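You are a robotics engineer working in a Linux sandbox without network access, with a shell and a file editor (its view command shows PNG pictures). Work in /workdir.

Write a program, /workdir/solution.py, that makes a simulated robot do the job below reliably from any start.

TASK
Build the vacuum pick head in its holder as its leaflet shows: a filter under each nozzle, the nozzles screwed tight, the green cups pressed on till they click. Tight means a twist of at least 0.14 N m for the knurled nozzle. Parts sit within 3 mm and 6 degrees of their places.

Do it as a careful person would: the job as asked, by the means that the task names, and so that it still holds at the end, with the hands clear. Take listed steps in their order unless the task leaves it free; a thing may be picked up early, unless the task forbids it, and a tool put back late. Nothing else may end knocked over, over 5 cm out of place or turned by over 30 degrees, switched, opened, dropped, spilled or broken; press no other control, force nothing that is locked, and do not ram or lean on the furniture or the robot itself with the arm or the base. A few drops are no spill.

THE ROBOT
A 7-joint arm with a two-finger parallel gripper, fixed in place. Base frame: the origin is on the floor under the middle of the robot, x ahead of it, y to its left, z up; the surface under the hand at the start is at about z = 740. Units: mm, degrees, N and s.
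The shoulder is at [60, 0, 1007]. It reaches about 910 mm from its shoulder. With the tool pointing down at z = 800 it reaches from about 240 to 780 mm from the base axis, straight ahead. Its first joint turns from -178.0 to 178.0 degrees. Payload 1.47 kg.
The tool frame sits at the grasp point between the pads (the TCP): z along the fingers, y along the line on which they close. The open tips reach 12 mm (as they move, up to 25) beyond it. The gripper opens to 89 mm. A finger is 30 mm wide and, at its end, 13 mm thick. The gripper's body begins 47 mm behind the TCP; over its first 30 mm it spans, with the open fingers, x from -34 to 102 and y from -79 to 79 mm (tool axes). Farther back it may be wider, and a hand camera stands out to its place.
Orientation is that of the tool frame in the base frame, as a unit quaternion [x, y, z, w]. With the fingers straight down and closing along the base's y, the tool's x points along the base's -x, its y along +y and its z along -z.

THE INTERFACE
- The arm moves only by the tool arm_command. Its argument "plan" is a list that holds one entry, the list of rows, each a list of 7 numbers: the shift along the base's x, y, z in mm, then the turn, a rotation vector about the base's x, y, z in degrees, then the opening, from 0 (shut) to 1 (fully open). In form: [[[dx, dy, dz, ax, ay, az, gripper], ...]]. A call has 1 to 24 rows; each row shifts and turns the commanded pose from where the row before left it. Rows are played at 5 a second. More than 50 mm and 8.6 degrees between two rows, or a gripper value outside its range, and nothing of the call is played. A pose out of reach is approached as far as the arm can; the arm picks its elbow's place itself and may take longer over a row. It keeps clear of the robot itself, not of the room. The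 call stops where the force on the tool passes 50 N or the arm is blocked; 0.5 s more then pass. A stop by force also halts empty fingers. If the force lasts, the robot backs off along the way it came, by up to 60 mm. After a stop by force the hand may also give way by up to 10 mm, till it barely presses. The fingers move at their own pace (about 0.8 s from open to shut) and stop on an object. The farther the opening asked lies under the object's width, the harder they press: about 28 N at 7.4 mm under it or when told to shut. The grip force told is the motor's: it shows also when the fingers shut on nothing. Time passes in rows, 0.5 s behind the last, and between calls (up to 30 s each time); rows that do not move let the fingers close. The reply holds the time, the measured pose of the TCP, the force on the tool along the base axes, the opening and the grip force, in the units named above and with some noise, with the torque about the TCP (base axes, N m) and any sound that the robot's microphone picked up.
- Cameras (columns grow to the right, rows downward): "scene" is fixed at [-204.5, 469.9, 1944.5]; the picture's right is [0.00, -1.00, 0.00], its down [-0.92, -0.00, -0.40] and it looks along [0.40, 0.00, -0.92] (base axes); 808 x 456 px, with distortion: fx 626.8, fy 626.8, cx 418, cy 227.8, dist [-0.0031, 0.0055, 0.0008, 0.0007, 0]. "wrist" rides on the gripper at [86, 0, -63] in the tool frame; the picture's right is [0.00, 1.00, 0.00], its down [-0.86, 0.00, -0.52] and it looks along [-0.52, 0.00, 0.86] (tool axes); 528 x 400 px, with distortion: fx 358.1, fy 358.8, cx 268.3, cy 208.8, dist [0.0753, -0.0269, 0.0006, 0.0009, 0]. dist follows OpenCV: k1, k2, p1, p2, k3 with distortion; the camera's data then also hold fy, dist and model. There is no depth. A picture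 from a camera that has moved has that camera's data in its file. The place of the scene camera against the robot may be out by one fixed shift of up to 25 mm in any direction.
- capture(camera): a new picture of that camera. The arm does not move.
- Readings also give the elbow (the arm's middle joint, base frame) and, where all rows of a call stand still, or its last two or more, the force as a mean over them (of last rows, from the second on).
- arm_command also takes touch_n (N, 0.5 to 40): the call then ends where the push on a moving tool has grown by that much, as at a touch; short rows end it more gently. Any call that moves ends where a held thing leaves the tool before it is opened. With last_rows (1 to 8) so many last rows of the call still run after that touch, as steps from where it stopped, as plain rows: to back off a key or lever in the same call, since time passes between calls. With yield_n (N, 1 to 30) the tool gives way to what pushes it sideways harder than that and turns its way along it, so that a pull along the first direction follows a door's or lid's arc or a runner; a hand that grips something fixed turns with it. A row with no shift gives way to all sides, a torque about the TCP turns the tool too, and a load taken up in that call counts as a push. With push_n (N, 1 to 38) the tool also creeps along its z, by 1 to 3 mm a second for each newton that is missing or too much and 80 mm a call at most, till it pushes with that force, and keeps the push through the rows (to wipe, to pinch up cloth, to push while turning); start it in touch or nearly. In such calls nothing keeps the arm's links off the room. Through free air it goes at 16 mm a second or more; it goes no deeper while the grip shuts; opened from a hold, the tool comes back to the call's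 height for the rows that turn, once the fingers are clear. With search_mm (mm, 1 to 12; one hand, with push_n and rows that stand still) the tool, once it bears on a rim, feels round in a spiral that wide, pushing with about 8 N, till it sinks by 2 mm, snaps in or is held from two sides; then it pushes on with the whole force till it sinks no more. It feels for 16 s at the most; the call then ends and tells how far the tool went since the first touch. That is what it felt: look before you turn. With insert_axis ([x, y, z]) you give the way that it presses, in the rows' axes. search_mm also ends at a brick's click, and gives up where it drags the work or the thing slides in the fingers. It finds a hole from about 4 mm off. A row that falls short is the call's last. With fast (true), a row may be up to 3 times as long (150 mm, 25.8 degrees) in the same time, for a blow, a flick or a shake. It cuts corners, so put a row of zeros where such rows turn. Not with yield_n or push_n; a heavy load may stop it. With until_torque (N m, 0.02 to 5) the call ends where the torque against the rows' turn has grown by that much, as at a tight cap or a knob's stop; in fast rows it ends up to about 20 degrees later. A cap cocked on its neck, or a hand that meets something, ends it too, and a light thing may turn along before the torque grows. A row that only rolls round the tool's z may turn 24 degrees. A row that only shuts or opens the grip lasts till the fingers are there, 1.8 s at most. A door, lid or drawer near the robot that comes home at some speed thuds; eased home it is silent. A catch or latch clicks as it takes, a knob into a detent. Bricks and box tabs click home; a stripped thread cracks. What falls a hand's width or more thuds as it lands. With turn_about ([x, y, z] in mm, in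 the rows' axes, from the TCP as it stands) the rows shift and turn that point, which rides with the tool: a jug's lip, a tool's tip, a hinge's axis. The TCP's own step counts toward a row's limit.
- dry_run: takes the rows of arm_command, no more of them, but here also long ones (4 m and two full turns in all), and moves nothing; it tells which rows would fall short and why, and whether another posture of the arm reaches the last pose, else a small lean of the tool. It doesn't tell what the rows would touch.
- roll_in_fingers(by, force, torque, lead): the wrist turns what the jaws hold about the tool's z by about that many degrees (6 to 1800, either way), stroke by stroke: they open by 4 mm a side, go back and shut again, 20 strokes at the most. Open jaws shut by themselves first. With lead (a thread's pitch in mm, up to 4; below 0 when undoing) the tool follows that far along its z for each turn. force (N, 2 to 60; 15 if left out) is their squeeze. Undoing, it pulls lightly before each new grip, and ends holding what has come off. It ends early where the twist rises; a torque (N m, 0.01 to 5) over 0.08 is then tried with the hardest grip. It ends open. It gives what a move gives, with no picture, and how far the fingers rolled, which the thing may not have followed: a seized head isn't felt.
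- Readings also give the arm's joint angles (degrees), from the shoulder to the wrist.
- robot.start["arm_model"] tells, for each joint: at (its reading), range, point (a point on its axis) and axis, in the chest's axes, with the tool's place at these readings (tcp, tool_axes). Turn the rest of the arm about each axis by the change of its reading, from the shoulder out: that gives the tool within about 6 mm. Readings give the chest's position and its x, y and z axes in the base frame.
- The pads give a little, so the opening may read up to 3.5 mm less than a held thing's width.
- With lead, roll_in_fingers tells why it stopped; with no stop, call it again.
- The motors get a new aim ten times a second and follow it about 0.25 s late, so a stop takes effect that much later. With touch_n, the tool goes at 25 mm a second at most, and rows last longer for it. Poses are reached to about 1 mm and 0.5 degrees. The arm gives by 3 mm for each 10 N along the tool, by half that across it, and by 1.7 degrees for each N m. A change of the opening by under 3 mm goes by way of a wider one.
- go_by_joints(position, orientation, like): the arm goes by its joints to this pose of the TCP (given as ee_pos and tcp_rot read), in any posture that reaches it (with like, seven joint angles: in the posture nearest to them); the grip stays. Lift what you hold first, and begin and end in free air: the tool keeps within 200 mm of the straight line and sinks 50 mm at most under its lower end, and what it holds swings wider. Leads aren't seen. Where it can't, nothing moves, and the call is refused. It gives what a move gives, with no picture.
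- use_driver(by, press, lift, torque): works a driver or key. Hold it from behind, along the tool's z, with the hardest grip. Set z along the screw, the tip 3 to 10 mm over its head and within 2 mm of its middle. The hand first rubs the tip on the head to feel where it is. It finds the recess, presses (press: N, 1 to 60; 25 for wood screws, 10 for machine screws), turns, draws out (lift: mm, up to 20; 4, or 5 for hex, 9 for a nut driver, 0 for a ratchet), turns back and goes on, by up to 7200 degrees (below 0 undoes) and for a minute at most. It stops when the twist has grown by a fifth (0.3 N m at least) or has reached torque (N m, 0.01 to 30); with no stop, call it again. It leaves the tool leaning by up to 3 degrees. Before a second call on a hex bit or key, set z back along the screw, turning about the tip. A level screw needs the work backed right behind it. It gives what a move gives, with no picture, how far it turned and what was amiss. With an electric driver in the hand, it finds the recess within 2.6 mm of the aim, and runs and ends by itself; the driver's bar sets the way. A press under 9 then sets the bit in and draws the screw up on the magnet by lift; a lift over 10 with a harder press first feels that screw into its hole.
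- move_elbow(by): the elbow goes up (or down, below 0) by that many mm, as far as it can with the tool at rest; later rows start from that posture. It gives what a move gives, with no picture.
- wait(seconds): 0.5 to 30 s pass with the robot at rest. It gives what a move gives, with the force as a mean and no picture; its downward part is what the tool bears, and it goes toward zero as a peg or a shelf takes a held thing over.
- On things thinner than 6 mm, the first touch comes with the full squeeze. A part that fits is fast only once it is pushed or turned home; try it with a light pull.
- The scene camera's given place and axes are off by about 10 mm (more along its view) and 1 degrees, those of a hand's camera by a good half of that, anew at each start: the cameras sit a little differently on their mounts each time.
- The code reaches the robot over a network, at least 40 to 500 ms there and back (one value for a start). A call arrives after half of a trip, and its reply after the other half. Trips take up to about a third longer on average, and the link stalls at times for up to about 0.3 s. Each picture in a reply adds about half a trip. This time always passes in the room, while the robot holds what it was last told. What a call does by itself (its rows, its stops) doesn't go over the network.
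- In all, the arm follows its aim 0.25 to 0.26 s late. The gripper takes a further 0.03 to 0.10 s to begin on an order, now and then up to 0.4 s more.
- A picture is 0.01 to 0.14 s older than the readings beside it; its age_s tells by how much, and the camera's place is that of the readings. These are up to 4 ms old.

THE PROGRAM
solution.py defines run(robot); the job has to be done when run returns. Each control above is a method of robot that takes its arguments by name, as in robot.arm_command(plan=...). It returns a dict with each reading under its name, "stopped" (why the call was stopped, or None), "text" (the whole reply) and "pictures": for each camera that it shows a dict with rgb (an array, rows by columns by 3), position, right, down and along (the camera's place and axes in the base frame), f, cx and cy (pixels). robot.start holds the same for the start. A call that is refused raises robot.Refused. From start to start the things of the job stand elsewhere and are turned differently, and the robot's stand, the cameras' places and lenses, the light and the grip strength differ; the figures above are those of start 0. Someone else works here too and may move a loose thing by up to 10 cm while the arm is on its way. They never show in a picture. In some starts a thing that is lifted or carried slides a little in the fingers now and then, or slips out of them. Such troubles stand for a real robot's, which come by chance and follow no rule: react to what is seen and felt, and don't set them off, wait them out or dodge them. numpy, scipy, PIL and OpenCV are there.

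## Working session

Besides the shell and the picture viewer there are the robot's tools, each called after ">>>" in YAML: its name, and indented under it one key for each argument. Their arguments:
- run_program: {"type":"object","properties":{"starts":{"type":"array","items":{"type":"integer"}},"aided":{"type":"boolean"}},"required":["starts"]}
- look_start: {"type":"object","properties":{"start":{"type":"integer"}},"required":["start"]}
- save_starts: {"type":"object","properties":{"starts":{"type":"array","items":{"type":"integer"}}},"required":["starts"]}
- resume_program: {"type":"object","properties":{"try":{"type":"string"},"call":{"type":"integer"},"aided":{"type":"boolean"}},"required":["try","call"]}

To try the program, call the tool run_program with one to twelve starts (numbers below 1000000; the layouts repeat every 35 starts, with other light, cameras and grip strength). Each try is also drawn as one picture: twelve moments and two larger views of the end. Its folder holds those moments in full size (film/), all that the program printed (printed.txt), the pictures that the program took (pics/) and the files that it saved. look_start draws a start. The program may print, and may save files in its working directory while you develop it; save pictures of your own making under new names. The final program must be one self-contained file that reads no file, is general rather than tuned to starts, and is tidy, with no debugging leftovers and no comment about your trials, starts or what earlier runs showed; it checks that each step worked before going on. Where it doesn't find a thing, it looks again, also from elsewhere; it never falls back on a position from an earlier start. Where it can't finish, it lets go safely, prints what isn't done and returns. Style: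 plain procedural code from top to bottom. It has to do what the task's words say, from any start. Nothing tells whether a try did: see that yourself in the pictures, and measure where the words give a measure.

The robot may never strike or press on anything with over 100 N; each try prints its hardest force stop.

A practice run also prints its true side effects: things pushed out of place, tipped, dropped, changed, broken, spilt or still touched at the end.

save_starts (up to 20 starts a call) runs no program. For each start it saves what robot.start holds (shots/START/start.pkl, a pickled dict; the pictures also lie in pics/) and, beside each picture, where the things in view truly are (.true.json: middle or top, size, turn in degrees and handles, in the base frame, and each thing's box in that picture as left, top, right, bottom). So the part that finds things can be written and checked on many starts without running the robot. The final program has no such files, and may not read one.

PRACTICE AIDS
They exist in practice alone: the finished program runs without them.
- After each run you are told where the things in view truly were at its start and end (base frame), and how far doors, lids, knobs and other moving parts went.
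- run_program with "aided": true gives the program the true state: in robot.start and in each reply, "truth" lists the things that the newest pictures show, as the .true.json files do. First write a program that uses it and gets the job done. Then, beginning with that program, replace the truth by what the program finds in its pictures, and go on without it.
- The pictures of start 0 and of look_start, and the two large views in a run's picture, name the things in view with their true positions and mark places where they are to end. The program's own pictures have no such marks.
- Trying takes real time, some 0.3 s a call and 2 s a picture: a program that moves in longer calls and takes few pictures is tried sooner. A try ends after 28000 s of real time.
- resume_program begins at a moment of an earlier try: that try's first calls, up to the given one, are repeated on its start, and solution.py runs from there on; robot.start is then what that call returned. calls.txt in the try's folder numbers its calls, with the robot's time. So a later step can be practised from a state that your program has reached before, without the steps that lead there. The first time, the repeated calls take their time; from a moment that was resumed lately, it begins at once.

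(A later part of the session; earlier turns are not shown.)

```bash
cd /workdir && cat mk.sh && wc -l src/*.py && cat src/a_base.py
```

```text
#!/bin/sh
cd /workdir; cat src/a_base.py src/b_find.py src/c_plan.py src/d_move.py src/e_build.py $@ > solution.py; python3 -m pyflakes solution.py 2>/dev/null; python3 -c "import solution"
  309 src/a_base.py
  124 src/b_find.py
  222 src/c_plan.py
  159 src/d_move.py
   26 src/dev_survey.py
  207 src/e_build.py
   66 src/z_dev.py
 1113 total
import contextlib
import functools
import itertools

import cv2
import numpy as np
from scipy.ndimage import map_coordinates
from scipy.spatial import cKDTree
from scipy.spatial.transform import Rotation

UP = np.array([0.0, 0.0, 1.0])
SHOULDER = np.array([60.0, 0.0, 1007.0])
BENCH = 740.0
CAMERA = np.array([86.0, 0.0, -63.0])
CAMERA_AXES = np.array([[0.0, 1.0, 0.0], [-0.8558, 0.0, -0.5173], [-0.5173, 0.0, 0.8558]])

# The round parts as convex pieces, each a list of (radius, height above the bottom).
PROFILES = {
    'filter': [[(5.2, 0), (6, 0.8), (6, 23.2), (5.2, 24)]],
    'nozzle': [[(14, 0), (14.6, 1.5), (14.6, 23), (12.9, 29)], [(5.5, 29), (5.5, 40)], [(3.2, 40), (3.2, 49)]],
    'cup': [[(7.7, 0), (7.7, 9)], [(7.7, 9), (11, 12), (8, 15)], [(8, 15), (11, 18), (8, 21)],
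            [(8, 21), (10.7, 25.5), (10.7, 26)]],
}
HEIGHT = {'body': 58.0, 'filter': 24.0, 'nozzle': 49.0, 'cup': 26.0}
BOSSES = (0.0, -56.0, 56.0)
GAP = 10.0
HOVER = 55.0
RADIUS = {'body': 17.0, 'filter': 6.0, 'nozzle': 15.0, 'cup': 10.6}
SEAT = {'body': 10.0, 'filter': 48.0, 'nozzle': 52.5, 'cup': 88.2}
DEPTH = {'body': 18.0, 'filter': 10.0, 'nozzle': 20.0, 'cup': 10.0}
TORQUE = 0.25
PITCH = 1.5
OPEN = 88.7
BENCH_COLOUR = np.array([113.0, 139.0, 124.0])
SURVEY = ((0, 110, -50, 400, 0), (170, 60, -80, 400, 0), (0, 0, -90, 340, 0), (-190, 0, -100, 400, 0),
          (-180, 0, -170, 400, 15), (0, 0, -180, 340, 25), (180, 0, -190, 400, 15), (190, 0, -260, 400, 0),
          (0, 0, -270, 340, 0), (-170, 60, -280, 400, 0), (0, 110, -310, 400, 0))
SEARCHES = ((0.4, 0), (1.5, -50))
CLOSE_UP = ((45, 0, -90, 185, 0), (0, 0, -180, 185, 0), (-45, 0, -270, 185, 0))
INSPECTION = ((25, 0, -90, 270, 0), (0, -25, -180, 270, 0), (-25, 0, -270, 270, 0))


# ---------------------------------------------------------------- geometry

def unit(v):
    return v / (np.linalg.norm(v) + 1e-12)


def turn(axis, degrees):
    return Rotation.from_rotvec(np.asarray(axis, float) * degrees, degrees=True).as_matrix()


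def angle_between(a, b):
    return np.degrees(np.arccos(np.clip(unit(a) @ unit(b), -1, 1)))


def swing(a, b):
    """The shortest rotation that takes direction a to direction b."""
    axis = np.cross(a, b)
    return turn(unit(axis) if np.linalg.norm(axis) > 1e-9 else [1, 0, 0], angle_between(a, b))


def heading(v):
    return np.degrees(np.arctan2(v[1], v[0]))


def corners(low, high):
    return np.array(list(itertools.product(*zip(low, high))), float)


def ring(radius, z, x=0.0):
    a = np.linspace(0, 2 * np.pi, 32, endpoint=False)
    return np.stack([x + radius * np.cos(a), radius * np.sin(a), np.full(32, z)], 1)


def placed(thing, points):
    return np.asarray(points, float) @ thing['R'].T + thing['p']


@functools.cache
def outline_pieces(kind):
    """Convex pieces of a thing, each with the picture channel in which it stands out."""
    if kind == 'holder':
        pieces = [('blue', corners((-110, -42, 0), (110, 42, 10))), ('white', corners((-30, -30, 10), (30, 30, 25)))]
        for x in (-66.4, 66.4):
            for y0, y1, top in ((-26, 26, 38), (-26, -17.7, 47.5), (17.7, 26, 47.5)):
                pieces.append(('white', corners((x - 8.8, y0, 10), (x + 8.8, y1, top))))
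        return pieces
    if kind == 'body':
        return [('light', corners((-80, -17, 48), (80, 17, 48)))]
    channels = ['dark', 'none', 'none'] if kind == 'nozzle' else ['yellow'] * 4
    return [(channel, np.vstack([ring(*r) for r in piece])) for channel, piece in zip(channels, PROFILES[kind])]


def hand_boxes(width):
    """The gripper as boxes (low corner, high corner) in the tool frame: fingers first."""
    half, tip = width / 2, np.interp(width, [33, 44, 62, 89], [25, 23.8, 20, 12.4])
    boxes = [((-15, half, -12), (15, half + 13, tip)), ((-15, -half - 13, -12), (15, -half, tip)),
             ((-15, half, -47), (15, half + 24, tip - 24)), ((-15, -half - 24, -47), (15, -half, tip - 24)),
             ((-15, -half - 45, -90), (15, half + 45, -35)), ((-34, -52, -150), (34, 52, -47)),
             ((0, -18, -110), (94, 18, -57)), ((0, -18, -110), (104, 18, -72)),
             ((-68, -20, -125), (0, 20, -68)), ((-55, -55, -300), (55, 55, -150))]
    return np.array(boxes, float)


# ---------------------------------------------------------------- pictures

def as_view(picture, width=89.0):
    """A picture with its camera, and the colour channels in which the things are told apart."""
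    u, _, vt = np.linalg.svd(np.array([picture['right'], picture['down'], picture['along']], float))
    view = dict(given=(np.array(picture['position'], float), u @ vt), width=width,
                f=np.array([picture['f'], picture.get('fy', picture['f'])]),
                centre=np.array([picture['cx'], picture['cy']]),
                dist=np.array(picture.get('dist', np.zeros(5)), float), rgb=picture['rgb'])
    view['place'], view['axes'] = view['given']
    view['R'] = view['axes'].T @ CAMERA_AXES
    view['p'] = view['place'] - view['R'] @ CAMERA
    return view


def bench_colour(views):
    rgb = np.concatenate([v['rgb'][::4, ::4].reshape(-1, 3) for v in views]).astype(float)
    r, g, b = rgb.T
    return np.median(rgb[(g > 1.06 * r) & (g > b) & (b > 0.6 * g) & (g > 50)], 0)


def add_colours(view, bench):
    """Balances the picture on the bench's colour and adds the channels and colour masks."""
    rgb = cv2.GaussianBlur((view['rgb'] * (BENCH_COLOUR / bench)).astype(np.float32), (0, 0), 0.7)
    r, g, b = cv2.split(rgb)
    total = r + g + b + 30

    def above(x, level, span):
        return np.clip(0.5 + (x - level) / span, 0, 1)

    yellowish = above((np.maximum(r, g) - b) / total, 0.16, 0.06)
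    reddish = above((r - g) / total, 0.0, 0.03)
    view.update(blue=b - g, white=r - b, light=r, dark=-g, yellow=0.6 * np.maximum(r, g) - b,
                is_holder=above((b - r) / total, 0.09, 0.08) * above((b - g) / total, 0.03, 0.04),
                is_bench=above((2 * g - r - b) / total, 0.06, 0.03) * (1 - yellowish) * above(g, 45, 10),
                is_grey=above(-abs(2 * g - r - b) / total, -0.05, 0.03) * above(r, 105, 30),
                is_filter=yellowish * reddish, is_cup=yellowish * (1 - reddish),
                is_nozzle=above(-rgb.max(2), -68, 24) * (1 - yellowish) * above((r - b) / total, -0.09, 0.04))


def correct(view, mount):
    """Moves the camera by the mount's error: a shift and a turn in the camera's own axes."""
    place, axes = view['given']
    view['place'], view['axes'] = place + mount[:3] @ axes, turn(mount[3:], 1) @ axes


def project(view, points):
    q = (points - view['place']) @ view['axes'].T
    depth = np.maximum(q[..., 2], 1.0)
    x, y = np.clip(q[..., 0] / depth, -1.2, 1.2), np.clip(q[..., 1] / depth, -1.2, 1.2)
    k1, k2, p1, p2, k3 = view['dist']
    r = x * x + y * y
    s = 1 + r * (k1 + r * (k2 + r * k3))
    return np.stack([x * s + 2 * p1 * x * y + p2 * (r + 2 * x * x),
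                     y * s + p1 * (r + 2 * y * y) + 2 * p2 * x * y], -1) * view['f'] + view['centre']


def silhouette(view, clouds):
    mask = np.zeros(view['rgb'].shape[:2], np.uint8)
    for cloud in clouds:
        cv2.fillConvexPoly(mask, cv2.convexHull(np.round(project(view, cloud) * 16).astype(np.int32)), 1, shift=4)
    return mask


def mask_fingers(view):
    boxes = hand_boxes(view['width'])[:4]
    view['clear'] = 1.0 - silhouette(view, [placed(view, corners(*box)) for box in boxes]).astype(np.float32)


def lookup(image, pixels):
    return map_coordinates(image, [pixels[..., 1], pixels[..., 0]], order=1)


def top_view(views, channel, grid):
    """What each view shows at the points of a level grid, and whether it shows them at all."""
    values, seen = [], []
    for view in views:
        pixels = project(view, grid).astype(np.float32)
        clear = view.get('clear', np.ones(view['rgb'].shape[:2], np.float32))
        seen.append(cv2.remap(clear, pixels, None, cv2.INTER_LINEAR))
        values.append(cv2.remap(view[channel], pixels, None, cv2.INTER_LINEAR) * seen[-1])
    return np.array(values), np.array(seen)


def level_grid(frame, reach_x, reach_y, z, step):
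    x, y = np.meshgrid(np.arange(-reach_x, reach_x + 1, step), np.arange(-reach_y, reach_y + 1, step))
    return placed(frame, np.stack([x, y, np.full(x.shape, z)], -1))


def best_match(image, grid, pattern, reach, yaws):
    """Slides and turns a pattern over a top view. Gives the score, the place and the axes."""
    step = np.linalg.norm(grid[0, 1] - grid[0, 0])
    x, y = np.meshgrid(*[np.arange(-(reach // step), reach // step + 1) * step] * 2)
    best = (-np.inf, None, None)
    for yaw in yaws:
        c, s = np.cos(np.radians(yaw)), np.sin(np.radians(yaw))
        kernel = sum(weight * area / area.sum() for weight, area in pattern(x * c + y * s, y * c - x * s))
        score = cv2.filter2D(image.astype(np.float32), -1, kernel.astype(np.float32), borderType=cv2.BORDER_CONSTANT)
        if score.max() > best[0]:
            best = (score.max(), grid.reshape(-1, 3)[score.argmax()], turn(UP, yaw + heading(grid[0, 1] - grid[0, 0])))
    return best


def outline(view, thing):
    """Points of a thing's outline in a view: in its own frame, as pixels, their normals and channels."""
    pieces = outline_pieces(thing['kind'])
    hulls = []
    for _, cloud in pieces:
        pixels = project(view, placed(thing, cloud))
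        order = cv2.convexHull(pixels.astype(np.float32), returnPoints=False)[:, 0]
        order = np.append(order, order[0])
        edges = np.diff(pixels[order], axis=0)
        lengths = np.linalg.norm(edges, axis=1) + 1e-9
        hulls.append((cloud[order], pixels[order][:-1], edges[:, ::-1] * [1, -1] / lengths[:, None], lengths))
    points, normals, channels = [], [], []
    for k, (cloud, _, outward, lengths) in enumerate(hulls):
        ends = np.append(0, np.cumsum(lengths))
        marks = np.arange(0.5, ends[-1], 1.5 if thing['kind'] in PROFILES else 5.0)
        edge = np.searchsorted(ends, marks) - 1
        here = cloud[edge] + (cloud[edge + 1] - cloud[edge]) * ((marks - ends[edge]) / lengths[edge])[:, None]
        beyond = project(view, placed(thing, here)) + outward[edge] * 0.7
        keep = (lookup(view['clear'], beyond) > 0.99) & (pieces[k][0] != 'none')
        for j, (_, pixels, sides, _) in enumerate(hulls):
            if j > k or j < k and pieces[j][0] == pieces[k][0]:
                keep &= (beyond @ sides.T - (pixels * sides).sum(1)).max(1) > 0
        points.append(here[keep])
        normals.append(outward[edge][keep])
        channels += [pieces[k][0]] * keep.sum()
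    points = np.concatenate(points)
    return points, project(view, placed(thing, points)), np.concatenate(normals), np.array(channels)


def find_edges(view, thing, reach):
    """Looks across the expected outline for the real one. Offsets are nan where there is none."""
    points, pixels, normals, channels = outline(view, thing)
    steps = np.arange(-reach - 1.5, reach + 1.6, 0.5)
    across = np.zeros((len(points), len(steps)))
    for name in set(channels):
        rows = channels == name
        across[rows] = lookup(view[name], pixels[rows, None] + steps[:, None] * normals[rows, None])
    fall = across[:, :-4] - across[:, 4:]
    k = fall.argmax(1).clip(1, fall.shape[1] - 2)
    a, b, c = (fall[np.arange(len(k)), k + j] for j in (-1, 0, 1))
    offsets = steps[2:-2][k] + 0.25 * (a - c) / np.minimum(a - 2 * b + c, -1e-6)
    offsets[(b < 8) | (a > b) | (c > b)] = np.nan
    return points, pixels, normals, offsets, channels


def fit(views, thing, freedom, reaches=(6, 3, 2), axes=np.eye(3), mount=None):
    """Fits a thing's pose to its outlines in the views, and with it the camera's mount if that is given.

    freedom is how far the pose may be off: three shifts and three turns along the given axes.
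    The score is the share of the outline that the pictures bear out.
    """
    def moved(x):
        if mount is not None:
            mount[:] = x[8:]
            for view in views:
                correct(view, mount)
        return dict(thing, p=thing['p'] + axes @ x[:3], R=turn(axes @ x[3:6], 1) @ thing['R'])

    def misses(x):
        now = moved(x)
        return np.concatenate([((project(view, placed(now, points)) - pixels) * normals).sum(1) - offsets
                               + x[6 + (channels == 'white')]
                               for view, (points, pixels, normals, offsets, channels) in zip(views, edges)])

    stiffness = np.diag(np.array([*freedom, 0.5, 0.5] + ([] if mount is None else [10, 10, 10, 1, 1, 1])) ** -2.0)
    x = np.append(np.zeros(8), [] if mount is None else mount)
    for reach in reaches:
        edges = [find_edges(view, moved(x), reach) for view in views]
        miss = misses(x)
        found, step = np.isfinite(miss), np.zeros(len(x))
        slope = np.array([misses(x + nudge) - miss for nudge in np.eye(len(x)) * 0.01])[:, found] / 0.01
        for _ in range(10):
            weighted = slope / ((reach / 4) ** 2 + (miss[found] + step @ slope) ** 2)
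            step = -np.linalg.solve(weighted @ slope.T + stiffness, weighted @ miss[found] + stiffness @ x)
        x = x + step
    miss = misses(x)
    return dict(moved(x), score=(abs(miss) < 1).sum() / max(len(miss), 20), bias=x[6:8], miss=miss)


# ---------------------------------------------------------------- finding the things

def holder_pattern(x, y):
    x, y = abs(x), abs(y)
    plate = (x < 110) & (y < 42)
    white = (x < 30) & (y < 30) & (np.hypot(x, y) > 21) | (abs(x - 66) < 9) & (y < 26)
    return [(1, plate & ~white), (-0.5, white), (-1, (x < 125) & (y < 57) & ~plate)]


def match_holder(views, around, reach):
    """The holder's rough pose, with its y pointing away from the robot."""
    grid = level_grid(dict(p=around, R=np.eye(3)), reach, reach, 10, 3)
    blue, seen = top_view(views, 'is_holder', grid)
    score, p, R = best_match(blue.sum(0) / (seen.sum(0) + 0.1), grid, holder_pattern, 140, range(0, 180, 3))
    if R[:, 1] @ (p - SHOULDER) < 0:
        R = turn(UP, 180) @ R
    return dict(kind='holder', p=p - 10 * UP, R=R, score=score)


def on_level(view, pixel, z):
    d = np.append((np.array(pixel) - view['centre']) / view['f'], 1) @ view['axes']
    return view['place'] + d * (z - view['place'][2]) / d[2]
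```

```bash
cd /workdir && cat src/b_find.py
```

```text
def agreement(views, channel, grid):
    """The share of the views that show a colour at each point of a grid."""
    values, seen = top_view(views, channel, grid)
    return values.sum(0) / (seen.sum(0) + 0.3)


def views_of(views, spot, count=6):
    """The nearest views that show a spot."""
    showing = [view for view in views if lookup(view['clear'], project(view, spot[None]))[0] > 0.99]
    return sorted(showing, key=lambda view: np.linalg.norm(view['place'] - spot))[:count]


def middle(part):
    return placed(part, [0, 0, HEIGHT[part['kind']] / 2])


def bar_pattern(x, y):
    x, y = abs(x), abs(y)
    bar = (x < 80) & (y < 17)
    bosses = np.minimum(np.hypot(x, y), np.hypot(x - 56, y)) < 13
    return [(1, bar & ~bosses), (-0.6, (x < 80) & (y < 25) & ~bar), (-0.4, (x < 90) & (y < 17) & ~bar)]


def find_body(views, holder):
    grid = level_grid(holder, 480, 340, 48, 2.5)
    grey = agreement(views, 'is_grey', grid) ** 2
    for _ in range(3):
        _, p, R = best_match(grey, grid, bar_pattern, 95, range(0, 180, 4))
        body = fit(views_of(views, p, 8), dict(kind='body', p=p - 48 * UP, R=R), [10, 10, 5, 0.02, 0.02, 5], (7, 4, 2, 2))
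        if body['score'] > 0.65:
            return [body]
        grey[np.linalg.norm(grid - p, axis=2) < 45] = 0
    return []


def fit_round_part(views, kind, spot):
    """Tries a part standing, on its head and lying every way, and gives the pose that fits best."""
    floor = spot - 11 * UP
    poses = [(floor, np.eye(3))] + [(floor + HEIGHT[kind] * UP, turn([1, 0, 0], 180))] * (kind == 'cup')
    for yaw in range(0, 180 if kind == 'filter' else 360, 45):
        R = turn(UP, yaw) @ turn([0, 1, 0], 90)
        poses.append((floor + RADIUS[kind] * UP - 13 * R[:, 2], R))
    best = dict(score=-1)
    for p, R in poses:
        lying = abs(R[2, 2]) < 0.5
        if lying and best['score'] > 0.8 and abs(best['R'][2, 2]) > 0.5:
            break
        freedom = [5, 5, 5, 5, 5, 25] if lying else [5, 5, 5, 0.02, 0.02, 0.02]
        part = fit(views, dict(kind=kind, p=p, R=R), freedom, (6, 4, 3, 2))
        best = max(best, part, key=lambda candidate: candidate['score'])
    return best


def stands_alone(views, part):
    """Whether the part's colour ends at its outline, as that of a plug on its hose does not."""
    spills = []
    for view in views:
        _, pixels, normals, _ = outline(view, part)
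        spills.append((lookup(view['is_' + part['kind']], pixels + 4 * normals) > 0.5).sum() / (len(pixels) + 1))
    return part['kind'] == 'nozzle' or np.median(spills) < 0.03


def find_round_parts(views, holder, kind, count):
    grids = np.array([level_grid(holder, 480, 340, z, 2) for z in (10, 22)])
    ground = np.maximum(agreement(views, 'is_bench', grids[0]), agreement(views, 'is_holder', grids[0]))
    on_bench = cv2.blur(ground, (41, 41)) > 0.25
    votes = np.array([cv2.GaussianBlur(agreement(views, 'is_' + kind, grid), (0, 0), RADIUS[kind] / 4) * on_bench
                      for grid in grids])
    parts = []
    for _ in range(15):
        if len(parts) == count or votes.max() < 0.45:
            break
        spot = grids.reshape(-1, 3)[votes.argmax()]
        near = views_of(views, spot)
        part = fit_round_part(near, kind, spot) if len(near) > 1 else dict(score=0)
        new = part['score'] > (0.82 if kind == 'filter' else 0.62) and all(np.linalg.norm(middle(part) - middle(p)) > 10 for p in parts)
        if new and stands_alone(near, part):
            parts.append(part)
        votes[np.linalg.norm(grids[..., :2] - spot[:2], axis=3) < RADIUS[kind] + 8] = 0
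    return parts


def settled(part, holder):
    """The part set exactly on the bench or on the holder's plate, if it was found about there."""
    height = placed(part, surface(part['kind']))[:, 2].min() - holder['p'][2]
    gap = min(height, height - 10, key=abs)
    return dict(part, p=part['p'] - gap * UP) if abs(gap) < 3 else part


def foot_pattern(x, y):
    along, behind = abs(x) < 210, (y > 0) & (y < 16)
    return [(1, along & (y < 0) & (y > -10)), (-1, along & behind), (0.2, ~along & (abs(x) < 225) & behind)]


def find_leaflet(views, holder):
    """The middle of the leaflet's foot line, with y pointing the way that it leans."""
    grid = level_grid(holder, 480, 340, 0, 2.5)[136:]
    green = np.minimum(agreement(views, 'is_bench', grid) * 3, 1)
    ahead = heading(holder['R'][:, 0]) - heading(grid[0, 1] - grid[0, 0])
    score, p, R = best_match(green, grid, foot_pattern, 230, ahead + np.arange(-20, 20.1, 1))
    return dict(kind='leaflet', p=p, R=R, score=score)


def find_clutter(views, holder, leaflet, parts):
    """The top points of the low fixtures, which no view shows the bench through, and spots of bare bench."""
    grid = level_grid(holder, 480, 340, 0, 3)
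    bare = (top_view(views, 'is_bench', grid)[0].max(0) > 0.7).astype(np.uint8)
    wide = cv2.morphologyEx(bare, cv2.MORPH_OPEN, np.ones((7, 7)))
    bench = cv2.fillConvexPoly(np.zeros_like(bare), cv2.convexHull(cv2.findNonZero(wide)), 1)
    for part in parts:
        cells = ((placed(part, surface(part['kind'])) - grid[0, 0]) @ holder['R'][:, :2] / 3).round().astype(np.int32)
        bare |= cv2.dilate(cv2.fillConvexPoly(np.zeros_like(bare), cv2.convexHull(cells), 1), np.ones((7, 7)))
    on_holder = (abs((grid - holder['p']) @ holder['R'])[..., :2] < [114, 46]).all(2)
    on_leaflet = (abs((grid - leaflet['p']) @ leaflet['R'] - [0, 145, 0])[..., :2] < [216, 150]).all(2)
    points, tops = grid[(bare == 0) & (cv2.erode(bench, np.ones((5, 5))) > 0) & ~on_holder & ~on_leaflet], []
    for _ in range(24):
        points = points + 3 * UP
        open_air = np.max([lookup(v['is_bench'] * v['clear'], project(v, points)) for v in views], 0) > 0.7
        tops.append(points[open_air] - 1.5 * UP)
        points = points[~open_air]
    roomy = cv2.erode(bare * ~on_leaflet * ~on_holder, cv2.getStructuringElement(cv2.MORPH_ELLIPSE, (31, 31)), borderValue=0)
    return np.concatenate(tops + [points]), grid[::3, ::3][roomy[::3, ::3] > 0]
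```

```bash
cd /workdir && cat src/c_plan.py
```

```text
# ---------------------------------------------------------------- planning

def tool_axes(yaw, along=-UP):
    """The axes of a tool that points along a direction while its camera looks toward yaw."""
    return swing(-UP, along) @ turn(UP, yaw) @ np.diag([-1.0, 1.0, -1.0])


def wrist_turn(p, R):
    """About the angle of the last joint in one or many poses of the tool."""
    yaw = np.arctan2(-R[..., 1, 0] - R[..., 0, 1], R[..., 1, 1] - R[..., 0, 0])
    return np.degrees(np.arctan2(p[..., 1], p[..., 0] - SHOULDER[0]) - yaw) % 360 - 180


def stretch(p, R):
    """The distance from the shoulder to the wrist joint in one or many poses of the tool."""
    d = p - 247 * R[..., 2] - SHOULDER
    along = (d * R[..., 2]).sum(-1)
    return np.hypot(along, np.sqrt((d * d).sum(-1) - along ** 2) - 76)


def between(start, end, step):
    """Poses from one pose to another, a row apart, turning the way that the last joint allows."""
    (p0, R0), (p1, R1) = start, end
    yaw0, yaw1 = (heading(p - SHOULDER) - 180 - wrist_turn(p, R) for p, R in (start, end))
    spin = abs(yaw1 - yaw0) + angle_between(R0[:, 2], R1[:, 2])
    count = int(max(np.linalg.norm(p1 - p0) / step, spin / 7.5)) + 1
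    return [(p0 + s * (p1 - p0), tool_axes(yaw0 + s * (yaw1 - yaw0), R0[:, 2] + s * (R1[:, 2] - R0[:, 2])))
            for s in np.arange(1, count + 1) / count]


def box_surface(low, high, step=4.0):
    axes = [np.linspace(a, b, int((b - a) / step) + 2) for a, b in zip(low, high)]
    points = np.stack(np.meshgrid(*axes), -1).reshape(-1, 3)
    return points[(points[:, :2] == low[:2]).any(1) | (points == high).any(1)]


@functools.cache
def surface(kind):
    """Points on the surface of a thing, in its own frame."""
    if kind == 'holder':
        return np.vstack([box_surface(cloud.min(0), cloud.max(0)) for _, cloud in outline_pieces(kind)])
    if kind == 'leaflet':
        face = [(x, 145 * s - 4, 265 * s) for x in np.linspace(-214, 214, 54) for s in np.linspace(0, 1, 40)]
        sides = [(x, y, z) for x in (-214, 214) for y in range(0, 190, 8) for z in range(0, 266, 8) if z < 1.83 * y]
        return np.array(face + sides)
    if kind == 'body':
        bosses = [ring(9.75, z, x) for x in BOSSES for z in (52, 55, 58)]
        return np.vstack([box_surface((-80, -17, 28), (80, 17, 48)), *bosses, *(ring(20, z) for z in range(0, 28, 4))])
    radii, heights = np.concatenate(PROFILES[kind]).T
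    return np.vstack([ring(np.interp(z, heights, radii), z)[::2] for z in np.linspace(0, HEIGHT[kind], 14)])


def without(things, one):
    return [thing for thing in things if thing is not one]


def obstacles(w, but=None):
    things = without(w['fixtures'] + w['loose'] + w['built'], but)
    return np.vstack([w['clutter']] + [placed(thing, surface(thing['kind'])) for thing in things])


def clearance(w, points, p, R, boxes):
    """The least distance, up to 15 mm, of boxes that ride on the tool from the bench and from some points."""
    low, high = boxes[:, 0], boxes[:, 1]
    heights = p[2] + np.minimum(low * R[2], high * R[2]).sum(1) - w['holder']['p'][2]
    room = min(15, heights[:2].min() + 3, heights[2:].min())
    local = R.T @ points.T - (p @ R)[:, None]
    for a, b in boxes:
        if room > 1:
            near = local[:, (local[2] > a[2] - room) & (local[2] < b[2] + room) & (abs(local[1]) < max(-a[1], b[1]) + room)]
            gap = np.maximum(np.maximum(a[:, None] - near, near - b[:, None]), 0)
            room = np.sqrt((gap * gap).sum(0).min(initial=room ** 2))
    return room


@functools.cache
def holds(kind):
    """The ways for a part to sit between the pads: its pose in the tool frame, its width and a cost."""
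    contact, wanted, least = {'filter': (np.arange(1, 24), 8, 5), 'nozzle': (np.arange(2, 23), 12, 8),
                              'cup': (np.array([12, 18, 25.5]), 13, 6), 'body': (np.arange(29, 48), 16, 10)}[kind]
    shifts = range(-28, 29, 7) if kind == 'body' else range(-15, 16, 3)
    tilts = range(-20, 21, 10) if kind == 'body' else range(-170, 171, 10)
    found = []
    for tilt, x, z in itertools.product(tilts, shifts, range(9, 36, 2)):
        R = turn([0, 1, 0], 180 - tilt)
        p = np.array([x, 0, z]) - R[:, 2] * contact.mean()
        line = p + np.outer(contact, R[:, 2])
        on_pad = ((abs(line[:, 0]) < 14) | (kind == 'body')) & (line[:, 2] < 23.5)
        if on_pad.any() and np.ptp(contact[on_pad]) >= least:
            cost = 0.5 * abs(wanted - np.ptp(contact[on_pad])) + 0.3 * abs(line[on_pad, 0].mean())
            cost += 0.1 * min(abs(tilt), 30) + 4 * (tilt > 30) + 0.02 * abs(z - 17)
            found.append(dict(kind=kind, p=p, R=R, width=2 * RADIUS[kind], cost=cost))
    for x, z in itertools.product(range(-12, 13, 4), (17, 20) * (kind != 'body')):
        p = np.array([x, -HEIGHT[kind] / 2, z])
        found.append(dict(kind=kind, p=p, R=turn([1, 0, 0], -90), width=HEIGHT[kind], cost=15 + 0.5 * abs(x)))
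    return sorted(found, key=lambda hold: hold['cost'])


def alike(part):
    """All the poses that a part's symmetry makes the same as its own, as arrays of places and axes."""
    spins = np.array([turn(UP, a) for a in range(0, 360, 180 if part['kind'] == 'body' else 10)])
    ends = [(part['p'], part['R'])]
    if part['kind'] == 'filter':
        ends.append((placed(part, HEIGHT['filter'] * UP), part['R'] @ turn([1, 0, 0], 180)))
    return np.repeat([p for p, _ in ends], len(spins), 0), np.concatenate([R @ spins for _, R in ends])


def tool_for(p, R, hold):
    """The pose of the tool that has a part with this hold in one or many poses."""
    axes = R @ hold['R'].T
    return p - axes @ hold['p'], axes


def in_hand(p, R, hold):
    """The part as it stands with this hold in a pose of the tool."""
    return dict(kind=hold['kind'], p=p + R @ hold['p'], R=R @ hold['R'])


def tip_height(w, p, R):
    return p[..., 2] + 25 * R[..., 2, 2] - 15 * abs(R[..., 2, 0]) - w['holder']['p'][2]


def reachable(w, poses, hold):
    """The poses of the tool in reach and above the bench for a hold, each with a cost, the cheapest first."""
    if (poses[1][:, 2] @ hold['R'][2]).min() > -0.48:
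        return []
    p, R = tool_for(*poses, hold)
    reach = np.max([stretch(p, R), stretch(p - HOVER * R[..., 2], R), stretch(p + HOVER * UP, R)], 0)
    outward = R[:, :2, 2] @ unit((p[0] - SHOULDER)[:2])
    costs = abs(wrist_turn(p, R)) / 100 + (reach - 625).clip(0) / 3 + 25 * (1 + R[:, 2, 2])
    costs += (420 - reach).clip(0) * np.hypot(*R[:, :2, 2].T) / 10 + 15 * (outward - 0.35).clip(0)
    good = (R[:, 2, 2] < -0.48) & (tip_height(w, p, R) > 0) & (reach < 644) & (abs(wrist_turn(p, R)) < 155)
    return [(costs[k], p[k], R[k]) for k in np.argsort(costs) if good[k]]


def roomiest(w, points, options, hold, limit):
    """Of some poses of the tool, the cheapest under a limit once its nearness to other things is counted."""
    boxes = hand_boxes(hold['width'] + GAP)
    boxes[:, 0, 2] -= HOVER
    best = (limit, None)
    for cost, p, R in options:
        if cost < best[0]:
            room = clearance(w, points, p, R, boxes)
            cost += 40 / max(room, 0.1) - 40 / 15
            if room > 1.5 and cost < best[0]:
                best = (cost, (p, R))
    return best


def plan_move(w, part, goal, limit):
    """A hold with which a part can be both picked up and put down at the goal, and its poses at both ends."""
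    points = obstacles(w, part)
    near = [points[np.linalg.norm((points - end['p'])[:, :2], axis=1) < 60 + 2.5 * (points - end['p'])[:, 2].clip(0)]
            for end in (part, goal)]
    starts, ends = alike(part), alike(goal)
    best = None
    for hold in holds(part['kind']):
        if hold['cost'] > limit:
            break
        picks = reachable(w, starts, hold)
        puts = picks and reachable(w, ends, hold)
        if not puts:
            continue
        pick_cost, pick_at = roomiest(w, near[0], picks, hold, limit - hold['cost'] - puts[0][0])
        put_cost, put_at = roomiest(w, near[1], puts if pick_at else [], hold, limit - hold['cost'] - pick_cost)
        if put_at:
            best = dict(cost=hold['cost'] + pick_cost + put_cost, part=part, hold=hold, goal=goal,
                        start=in_hand(*pick_at, hold), end=in_hand(*put_at, hold))
            limit = best['cost'] - 1
    return best


def free_spots(w, part):
    """A few spots of bare bench in easy reach, well apart from all things and from each other."""
    spots, chosen = w['spots'], []
    room = cKDTree(obstacles(w, part)[:, :2]).query(spots[:, :2])[0].clip(0, 80)
    worth = room - 0.3 * (abs(np.linalg.norm((spots - SHOULDER)[:, :2], axis=1) - 500) - 50).clip(0)
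    worth -= 0.05 * np.linalg.norm(spots - part['p'], axis=1) + 1000 * (room < (90 if part['kind'] == 'body' else 30))
    while len(chosen) < 3 and worth.max(initial=-1000) > -100:
        chosen.append(spots[worth.argmax()])
        worth[np.linalg.norm(spots - chosen[-1], axis=1) < 90] = -1000
    return chosen


def raise_move(w, part, goal, spots, limit):
    """The cheapest move that brings a part upright: to the goal, or to a free spot if it is too small for that."""
    if part['kind'] == 'cup' or part['R'][2, 2] > 0.9:
        return plan_move(w, part, goal, limit)
    best = None
    for spot in spots:
        best = plan_move(w, part, dict(goal, p=spot + 1.5 * UP), best['cost'] - 1 if best else limit) or best
    return best


def lay_move(w, part, goal, limit):
    """A move that lays a part on a free spot in such a way that it can be brought upright from there."""
    kind, spots, best = part['kind'], free_spots(w, part)[:2], None
    others = dict(w, loose=without(w['loose'], part))
    for spot, yaw in itertools.product(spots, range(0, 180 if kind == 'filter' else 360, 30)):
        R = turn(UP, yaw) @ turn([0, 1, 0], 90)
        lying = dict(kind=kind, p=spot + RADIUS[kind] * UP - 13 * R[:, 2], R=R)
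        second = raise_move(others, lying, goal, [spot], min(limit, 55))
        above = dict(lying, p=lying['p'] + 9 * abs(part['R'][2, 2]) * UP)
        first = second and plan_move(w, part, above, limit - second['cost'])
        if first:
            best = dict(first, cost=first['cost'] + second['cost'])
            limit = best['cost'] - 2
    return best


def next_move(w, parts, goal):
    """The cheapest move of any of these parts to the goal or, if all lie badly, to a better place on the way."""
    best = None
    for part in sorted(parts, key=lambda part: -part['R'][2, 2]):
        best = raise_move(w, part, goal, free_spots(w, part), best['cost'] - 1 if best else 70) or best
    if best and best['cost'] < 55 or goal['kind'] == 'body':
        return best
    for part in parts:
        best = lay_move(w, part, goal, best['cost'] if best else 120) or best
    return best
```

```bash
cd /workdir && cat src/d_move.py
```

```text
# ---------------------------------------------------------------- moving and looking

def command(w, control, **arguments):
    w['reply'] = getattr(w['robot'], control)(**arguments)
    w['heard'] += ''.join(line for line in w['reply']['text'].splitlines() if line.startswith('heard'))
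    return w['reply']['stopped']


def pose(w):
    return np.array(w['reply']['ee_pos']) + w['offset'], Rotation.from_quat(w['reply']['tcp_rot']).as_matrix()


def play(w, poses, **options):
    """Moves through poses, a row each unless that is too far. Gives the reason if the arm was stopped."""
    rows = []
    for (p0, R0), (p1, R1) in itertools.pairwise([pose(w)] + poses):
        step = np.append(p1 - p0, Rotation.from_matrix(R1 @ R0.T).as_rotvec(degrees=True))
        count = int(max(np.linalg.norm(step[:3]) / 49, np.linalg.norm(step[3:]) / 8.5)) + 1
        rows += [np.append(step / count, w['opening'] / OPEN).tolist()] * count
    for k in range(0, len(rows), 24):
        stopped = command(w, 'arm_command', plan=[rows[k:k + 24]], **options)
        if stopped:
            return stopped


def straight(w, p, R, step=15, **options):
    return play(w, between(pose(w), (p, R), step) + [(p, R)] * 2, **options)


def shift(w, by, step=15, **options):
    p, R = pose(w)
    return straight(w, p + by, R, step, **options)


def set_fingers(w, opening):
    w['opening'] = opening
    play(w, [pose(w)])


def raised(p, R, z):
    """A pose at another height, drawn toward the robot if it would be out of reach there."""
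    p = np.array([p[0], p[1], z])
    while stretch(p, R) > 644:
        p -= 4 * unit((p - SHOULDER) * [1, 1, 0])
    return p, R


def raise_elbow(w):
    if abs(w['reply']['joint angles'][2]) > 40:
        with contextlib.suppress(w['robot'].Refused):
            command(w, 'move_elbow', by=150)


def travel(w, p, R, hold=None):
    """Goes up, across and down to a pose, as low as the hand and what it holds clear all things."""
    raise_elbow(w)
    start, points = pose(w), obstacles(w)
    boxes = hand_boxes(max(w['opening'], w['reply']['grip_width']))
    if hold:
        load = placed(hold, surface(hold['kind']))
        boxes = np.append(boxes, [[load.min(0), load.max(0)]], 0)
    for z in max(start[0][2], p[2]) + np.arange(0, 300, 12):
        across = raised(*start, z), raised(p, R, z)
        if z > BENCH + 300 or all(clearance(w, points, *q, boxes) > 11 for q in between(*across, 12)):
            break
    legs = itertools.pairwise([start, *across, (p, R)])
    poses = [q for a, b in legs for q in between(a, b, 25 if hold else 45) + [b]]
    stopped = play(w, poses + [(p, R)]) or raise_elbow(w)
    if not stopped and 1.5 < np.linalg.norm(pose(w)[0] - p):
        stopped = straight(w, p, R)
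    return stopped or (np.linalg.norm(pose(w)[0] - p) > 5 and 'the arm fell short')


def straighten_arm(w):
    """Brings a twisted upper arm back upright, high over the bench, so that no joint runs into its limit."""
    if abs(w['reply']['joint angles'][2]) < 35:
        return
    if pose(w)[0][2] < BENCH + 230:
        travel(w, *view_pose(w, 0, -40, -180, 340, 0))
    (p, R), joints = pose(w), w['reply']['joint angles']
    like = [heading(p - SHOULDER), joints[1], 0, joints[3], 0, joints[5], wrist_turn(p, R)]
    with contextlib.suppress(w['robot'].Refused):
        command(w, 'go_by_joints', position=w['reply']['ee_pos'], orientation=w['reply']['tcp_rot'], like=np.array(like).tolist())


def view_pose(w, x, y, yaw, distance, least_lean):
    """A pose in reach from which the hand camera looks at a point of the bench, given in the holder's frame."""
    target = placed(w['holder'], [x, y, 0])
    outward = unit((target - SHOULDER) * [1, 1, 0])
    for lean in np.radians(range(least_lean, 60, 5)):
        R = tool_axes(heading(w['holder']['R'][:, 1]) + yaw, outward * np.sin(lean) - UP * np.cos(lean))
        p = target - R @ (CAMERA + CAMERA_AXES[2] * distance)
        p[2] = max(p[2], BENCH + 240 * (distance > 300))
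        if stretch(p, R) < 635:
            break
    return p, R


def snapshot(w):
    view = as_view(w['robot'].capture(camera='wrist')['pictures']['wrist'], w['reply']['grip_width'])
    w['offset'] = view['p'] - w['reply']['ee_pos']
    return view


def prepared(w, view):
    add_colours(view, w['bench'])
    correct(view, w['mount'])
    mask_fingers(view)
    return view


def look(w):
    return prepared(w, snapshot(w))


def tour(w, stations):
    """Takes a picture from each of some poses, in the order that turns the wrist least."""
    poses = sorted((view_pose(w, *station) for station in stations), key=lambda q: wrist_turn(*q))
    views = []
    for p, R in poses[::-1] if wrist_turn(*pose(w)) > 0 else poses:
        straighten_arm(w)
        travel(w, p, R)
        views.append(snapshot(w))
    return views


def find_holder(w):
    """Finds the holder from above, then with the hand camera, whose mount is measured on it. Gives the views."""
    scene = as_view(w['robot'].capture(camera='scene')['pictures']['scene'])
    add_colours(scene, BENCH_COLOUR)
    w['holder'] = match_holder([scene], on_level(scene, scene['centre'], BENCH), 450)
    views = tour(w, SURVEY)
    w['bench'], w['mount'] = bench_colour(views), np.zeros(6)
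    rough = match_holder([prepared(w, view) for view in views], w['holder']['p'], 200)
    w['holder'] = fit(views, rough, [20, 20, 20, 0.01, 0.01, 5], (14, 8, 4, 2, 2), mount=w['mount'])
    if w['holder']['score'] < 0.45:
        return None
    views += [prepared(w, view) for view in tour(w, CLOSE_UP)]
    w['holder'] = fit(views, w['holder'], [5, 5, 5, 0.01, 0.01, 2], (6, 3, 2, 2), mount=w['mount'])
    return views[:len(SURVEY)]


def find_parts(w, views):
    """Notes all loose parts that the views show, and what stands around them."""
    views, holder = [prepared(w, view) for view in views], w['holder']
    built = [part['kind'] for part in w['built']]
    w['loose'] = [] if built else find_body(views, holder)
    for kind in PROFILES:
        w['loose'] += find_round_parts(views, holder, kind, 3 - built.count(kind))
    w['loose'] = [settled(part, holder) for part in w['loose']]
    w['fixtures'] = w['fixtures'] or [holder, find_leaflet(views, holder)]
    w['clutter'], w['spots'] = find_clutter(views, *w['fixtures'], w['loose'])


def survey(w, spread=1.0, aside=0):
    set_fingers(w, OPEN)
    find_parts(w, tour(w, [(x * spread, y * spread + aside, *rest) for x, y, *rest in SURVEY]))
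```

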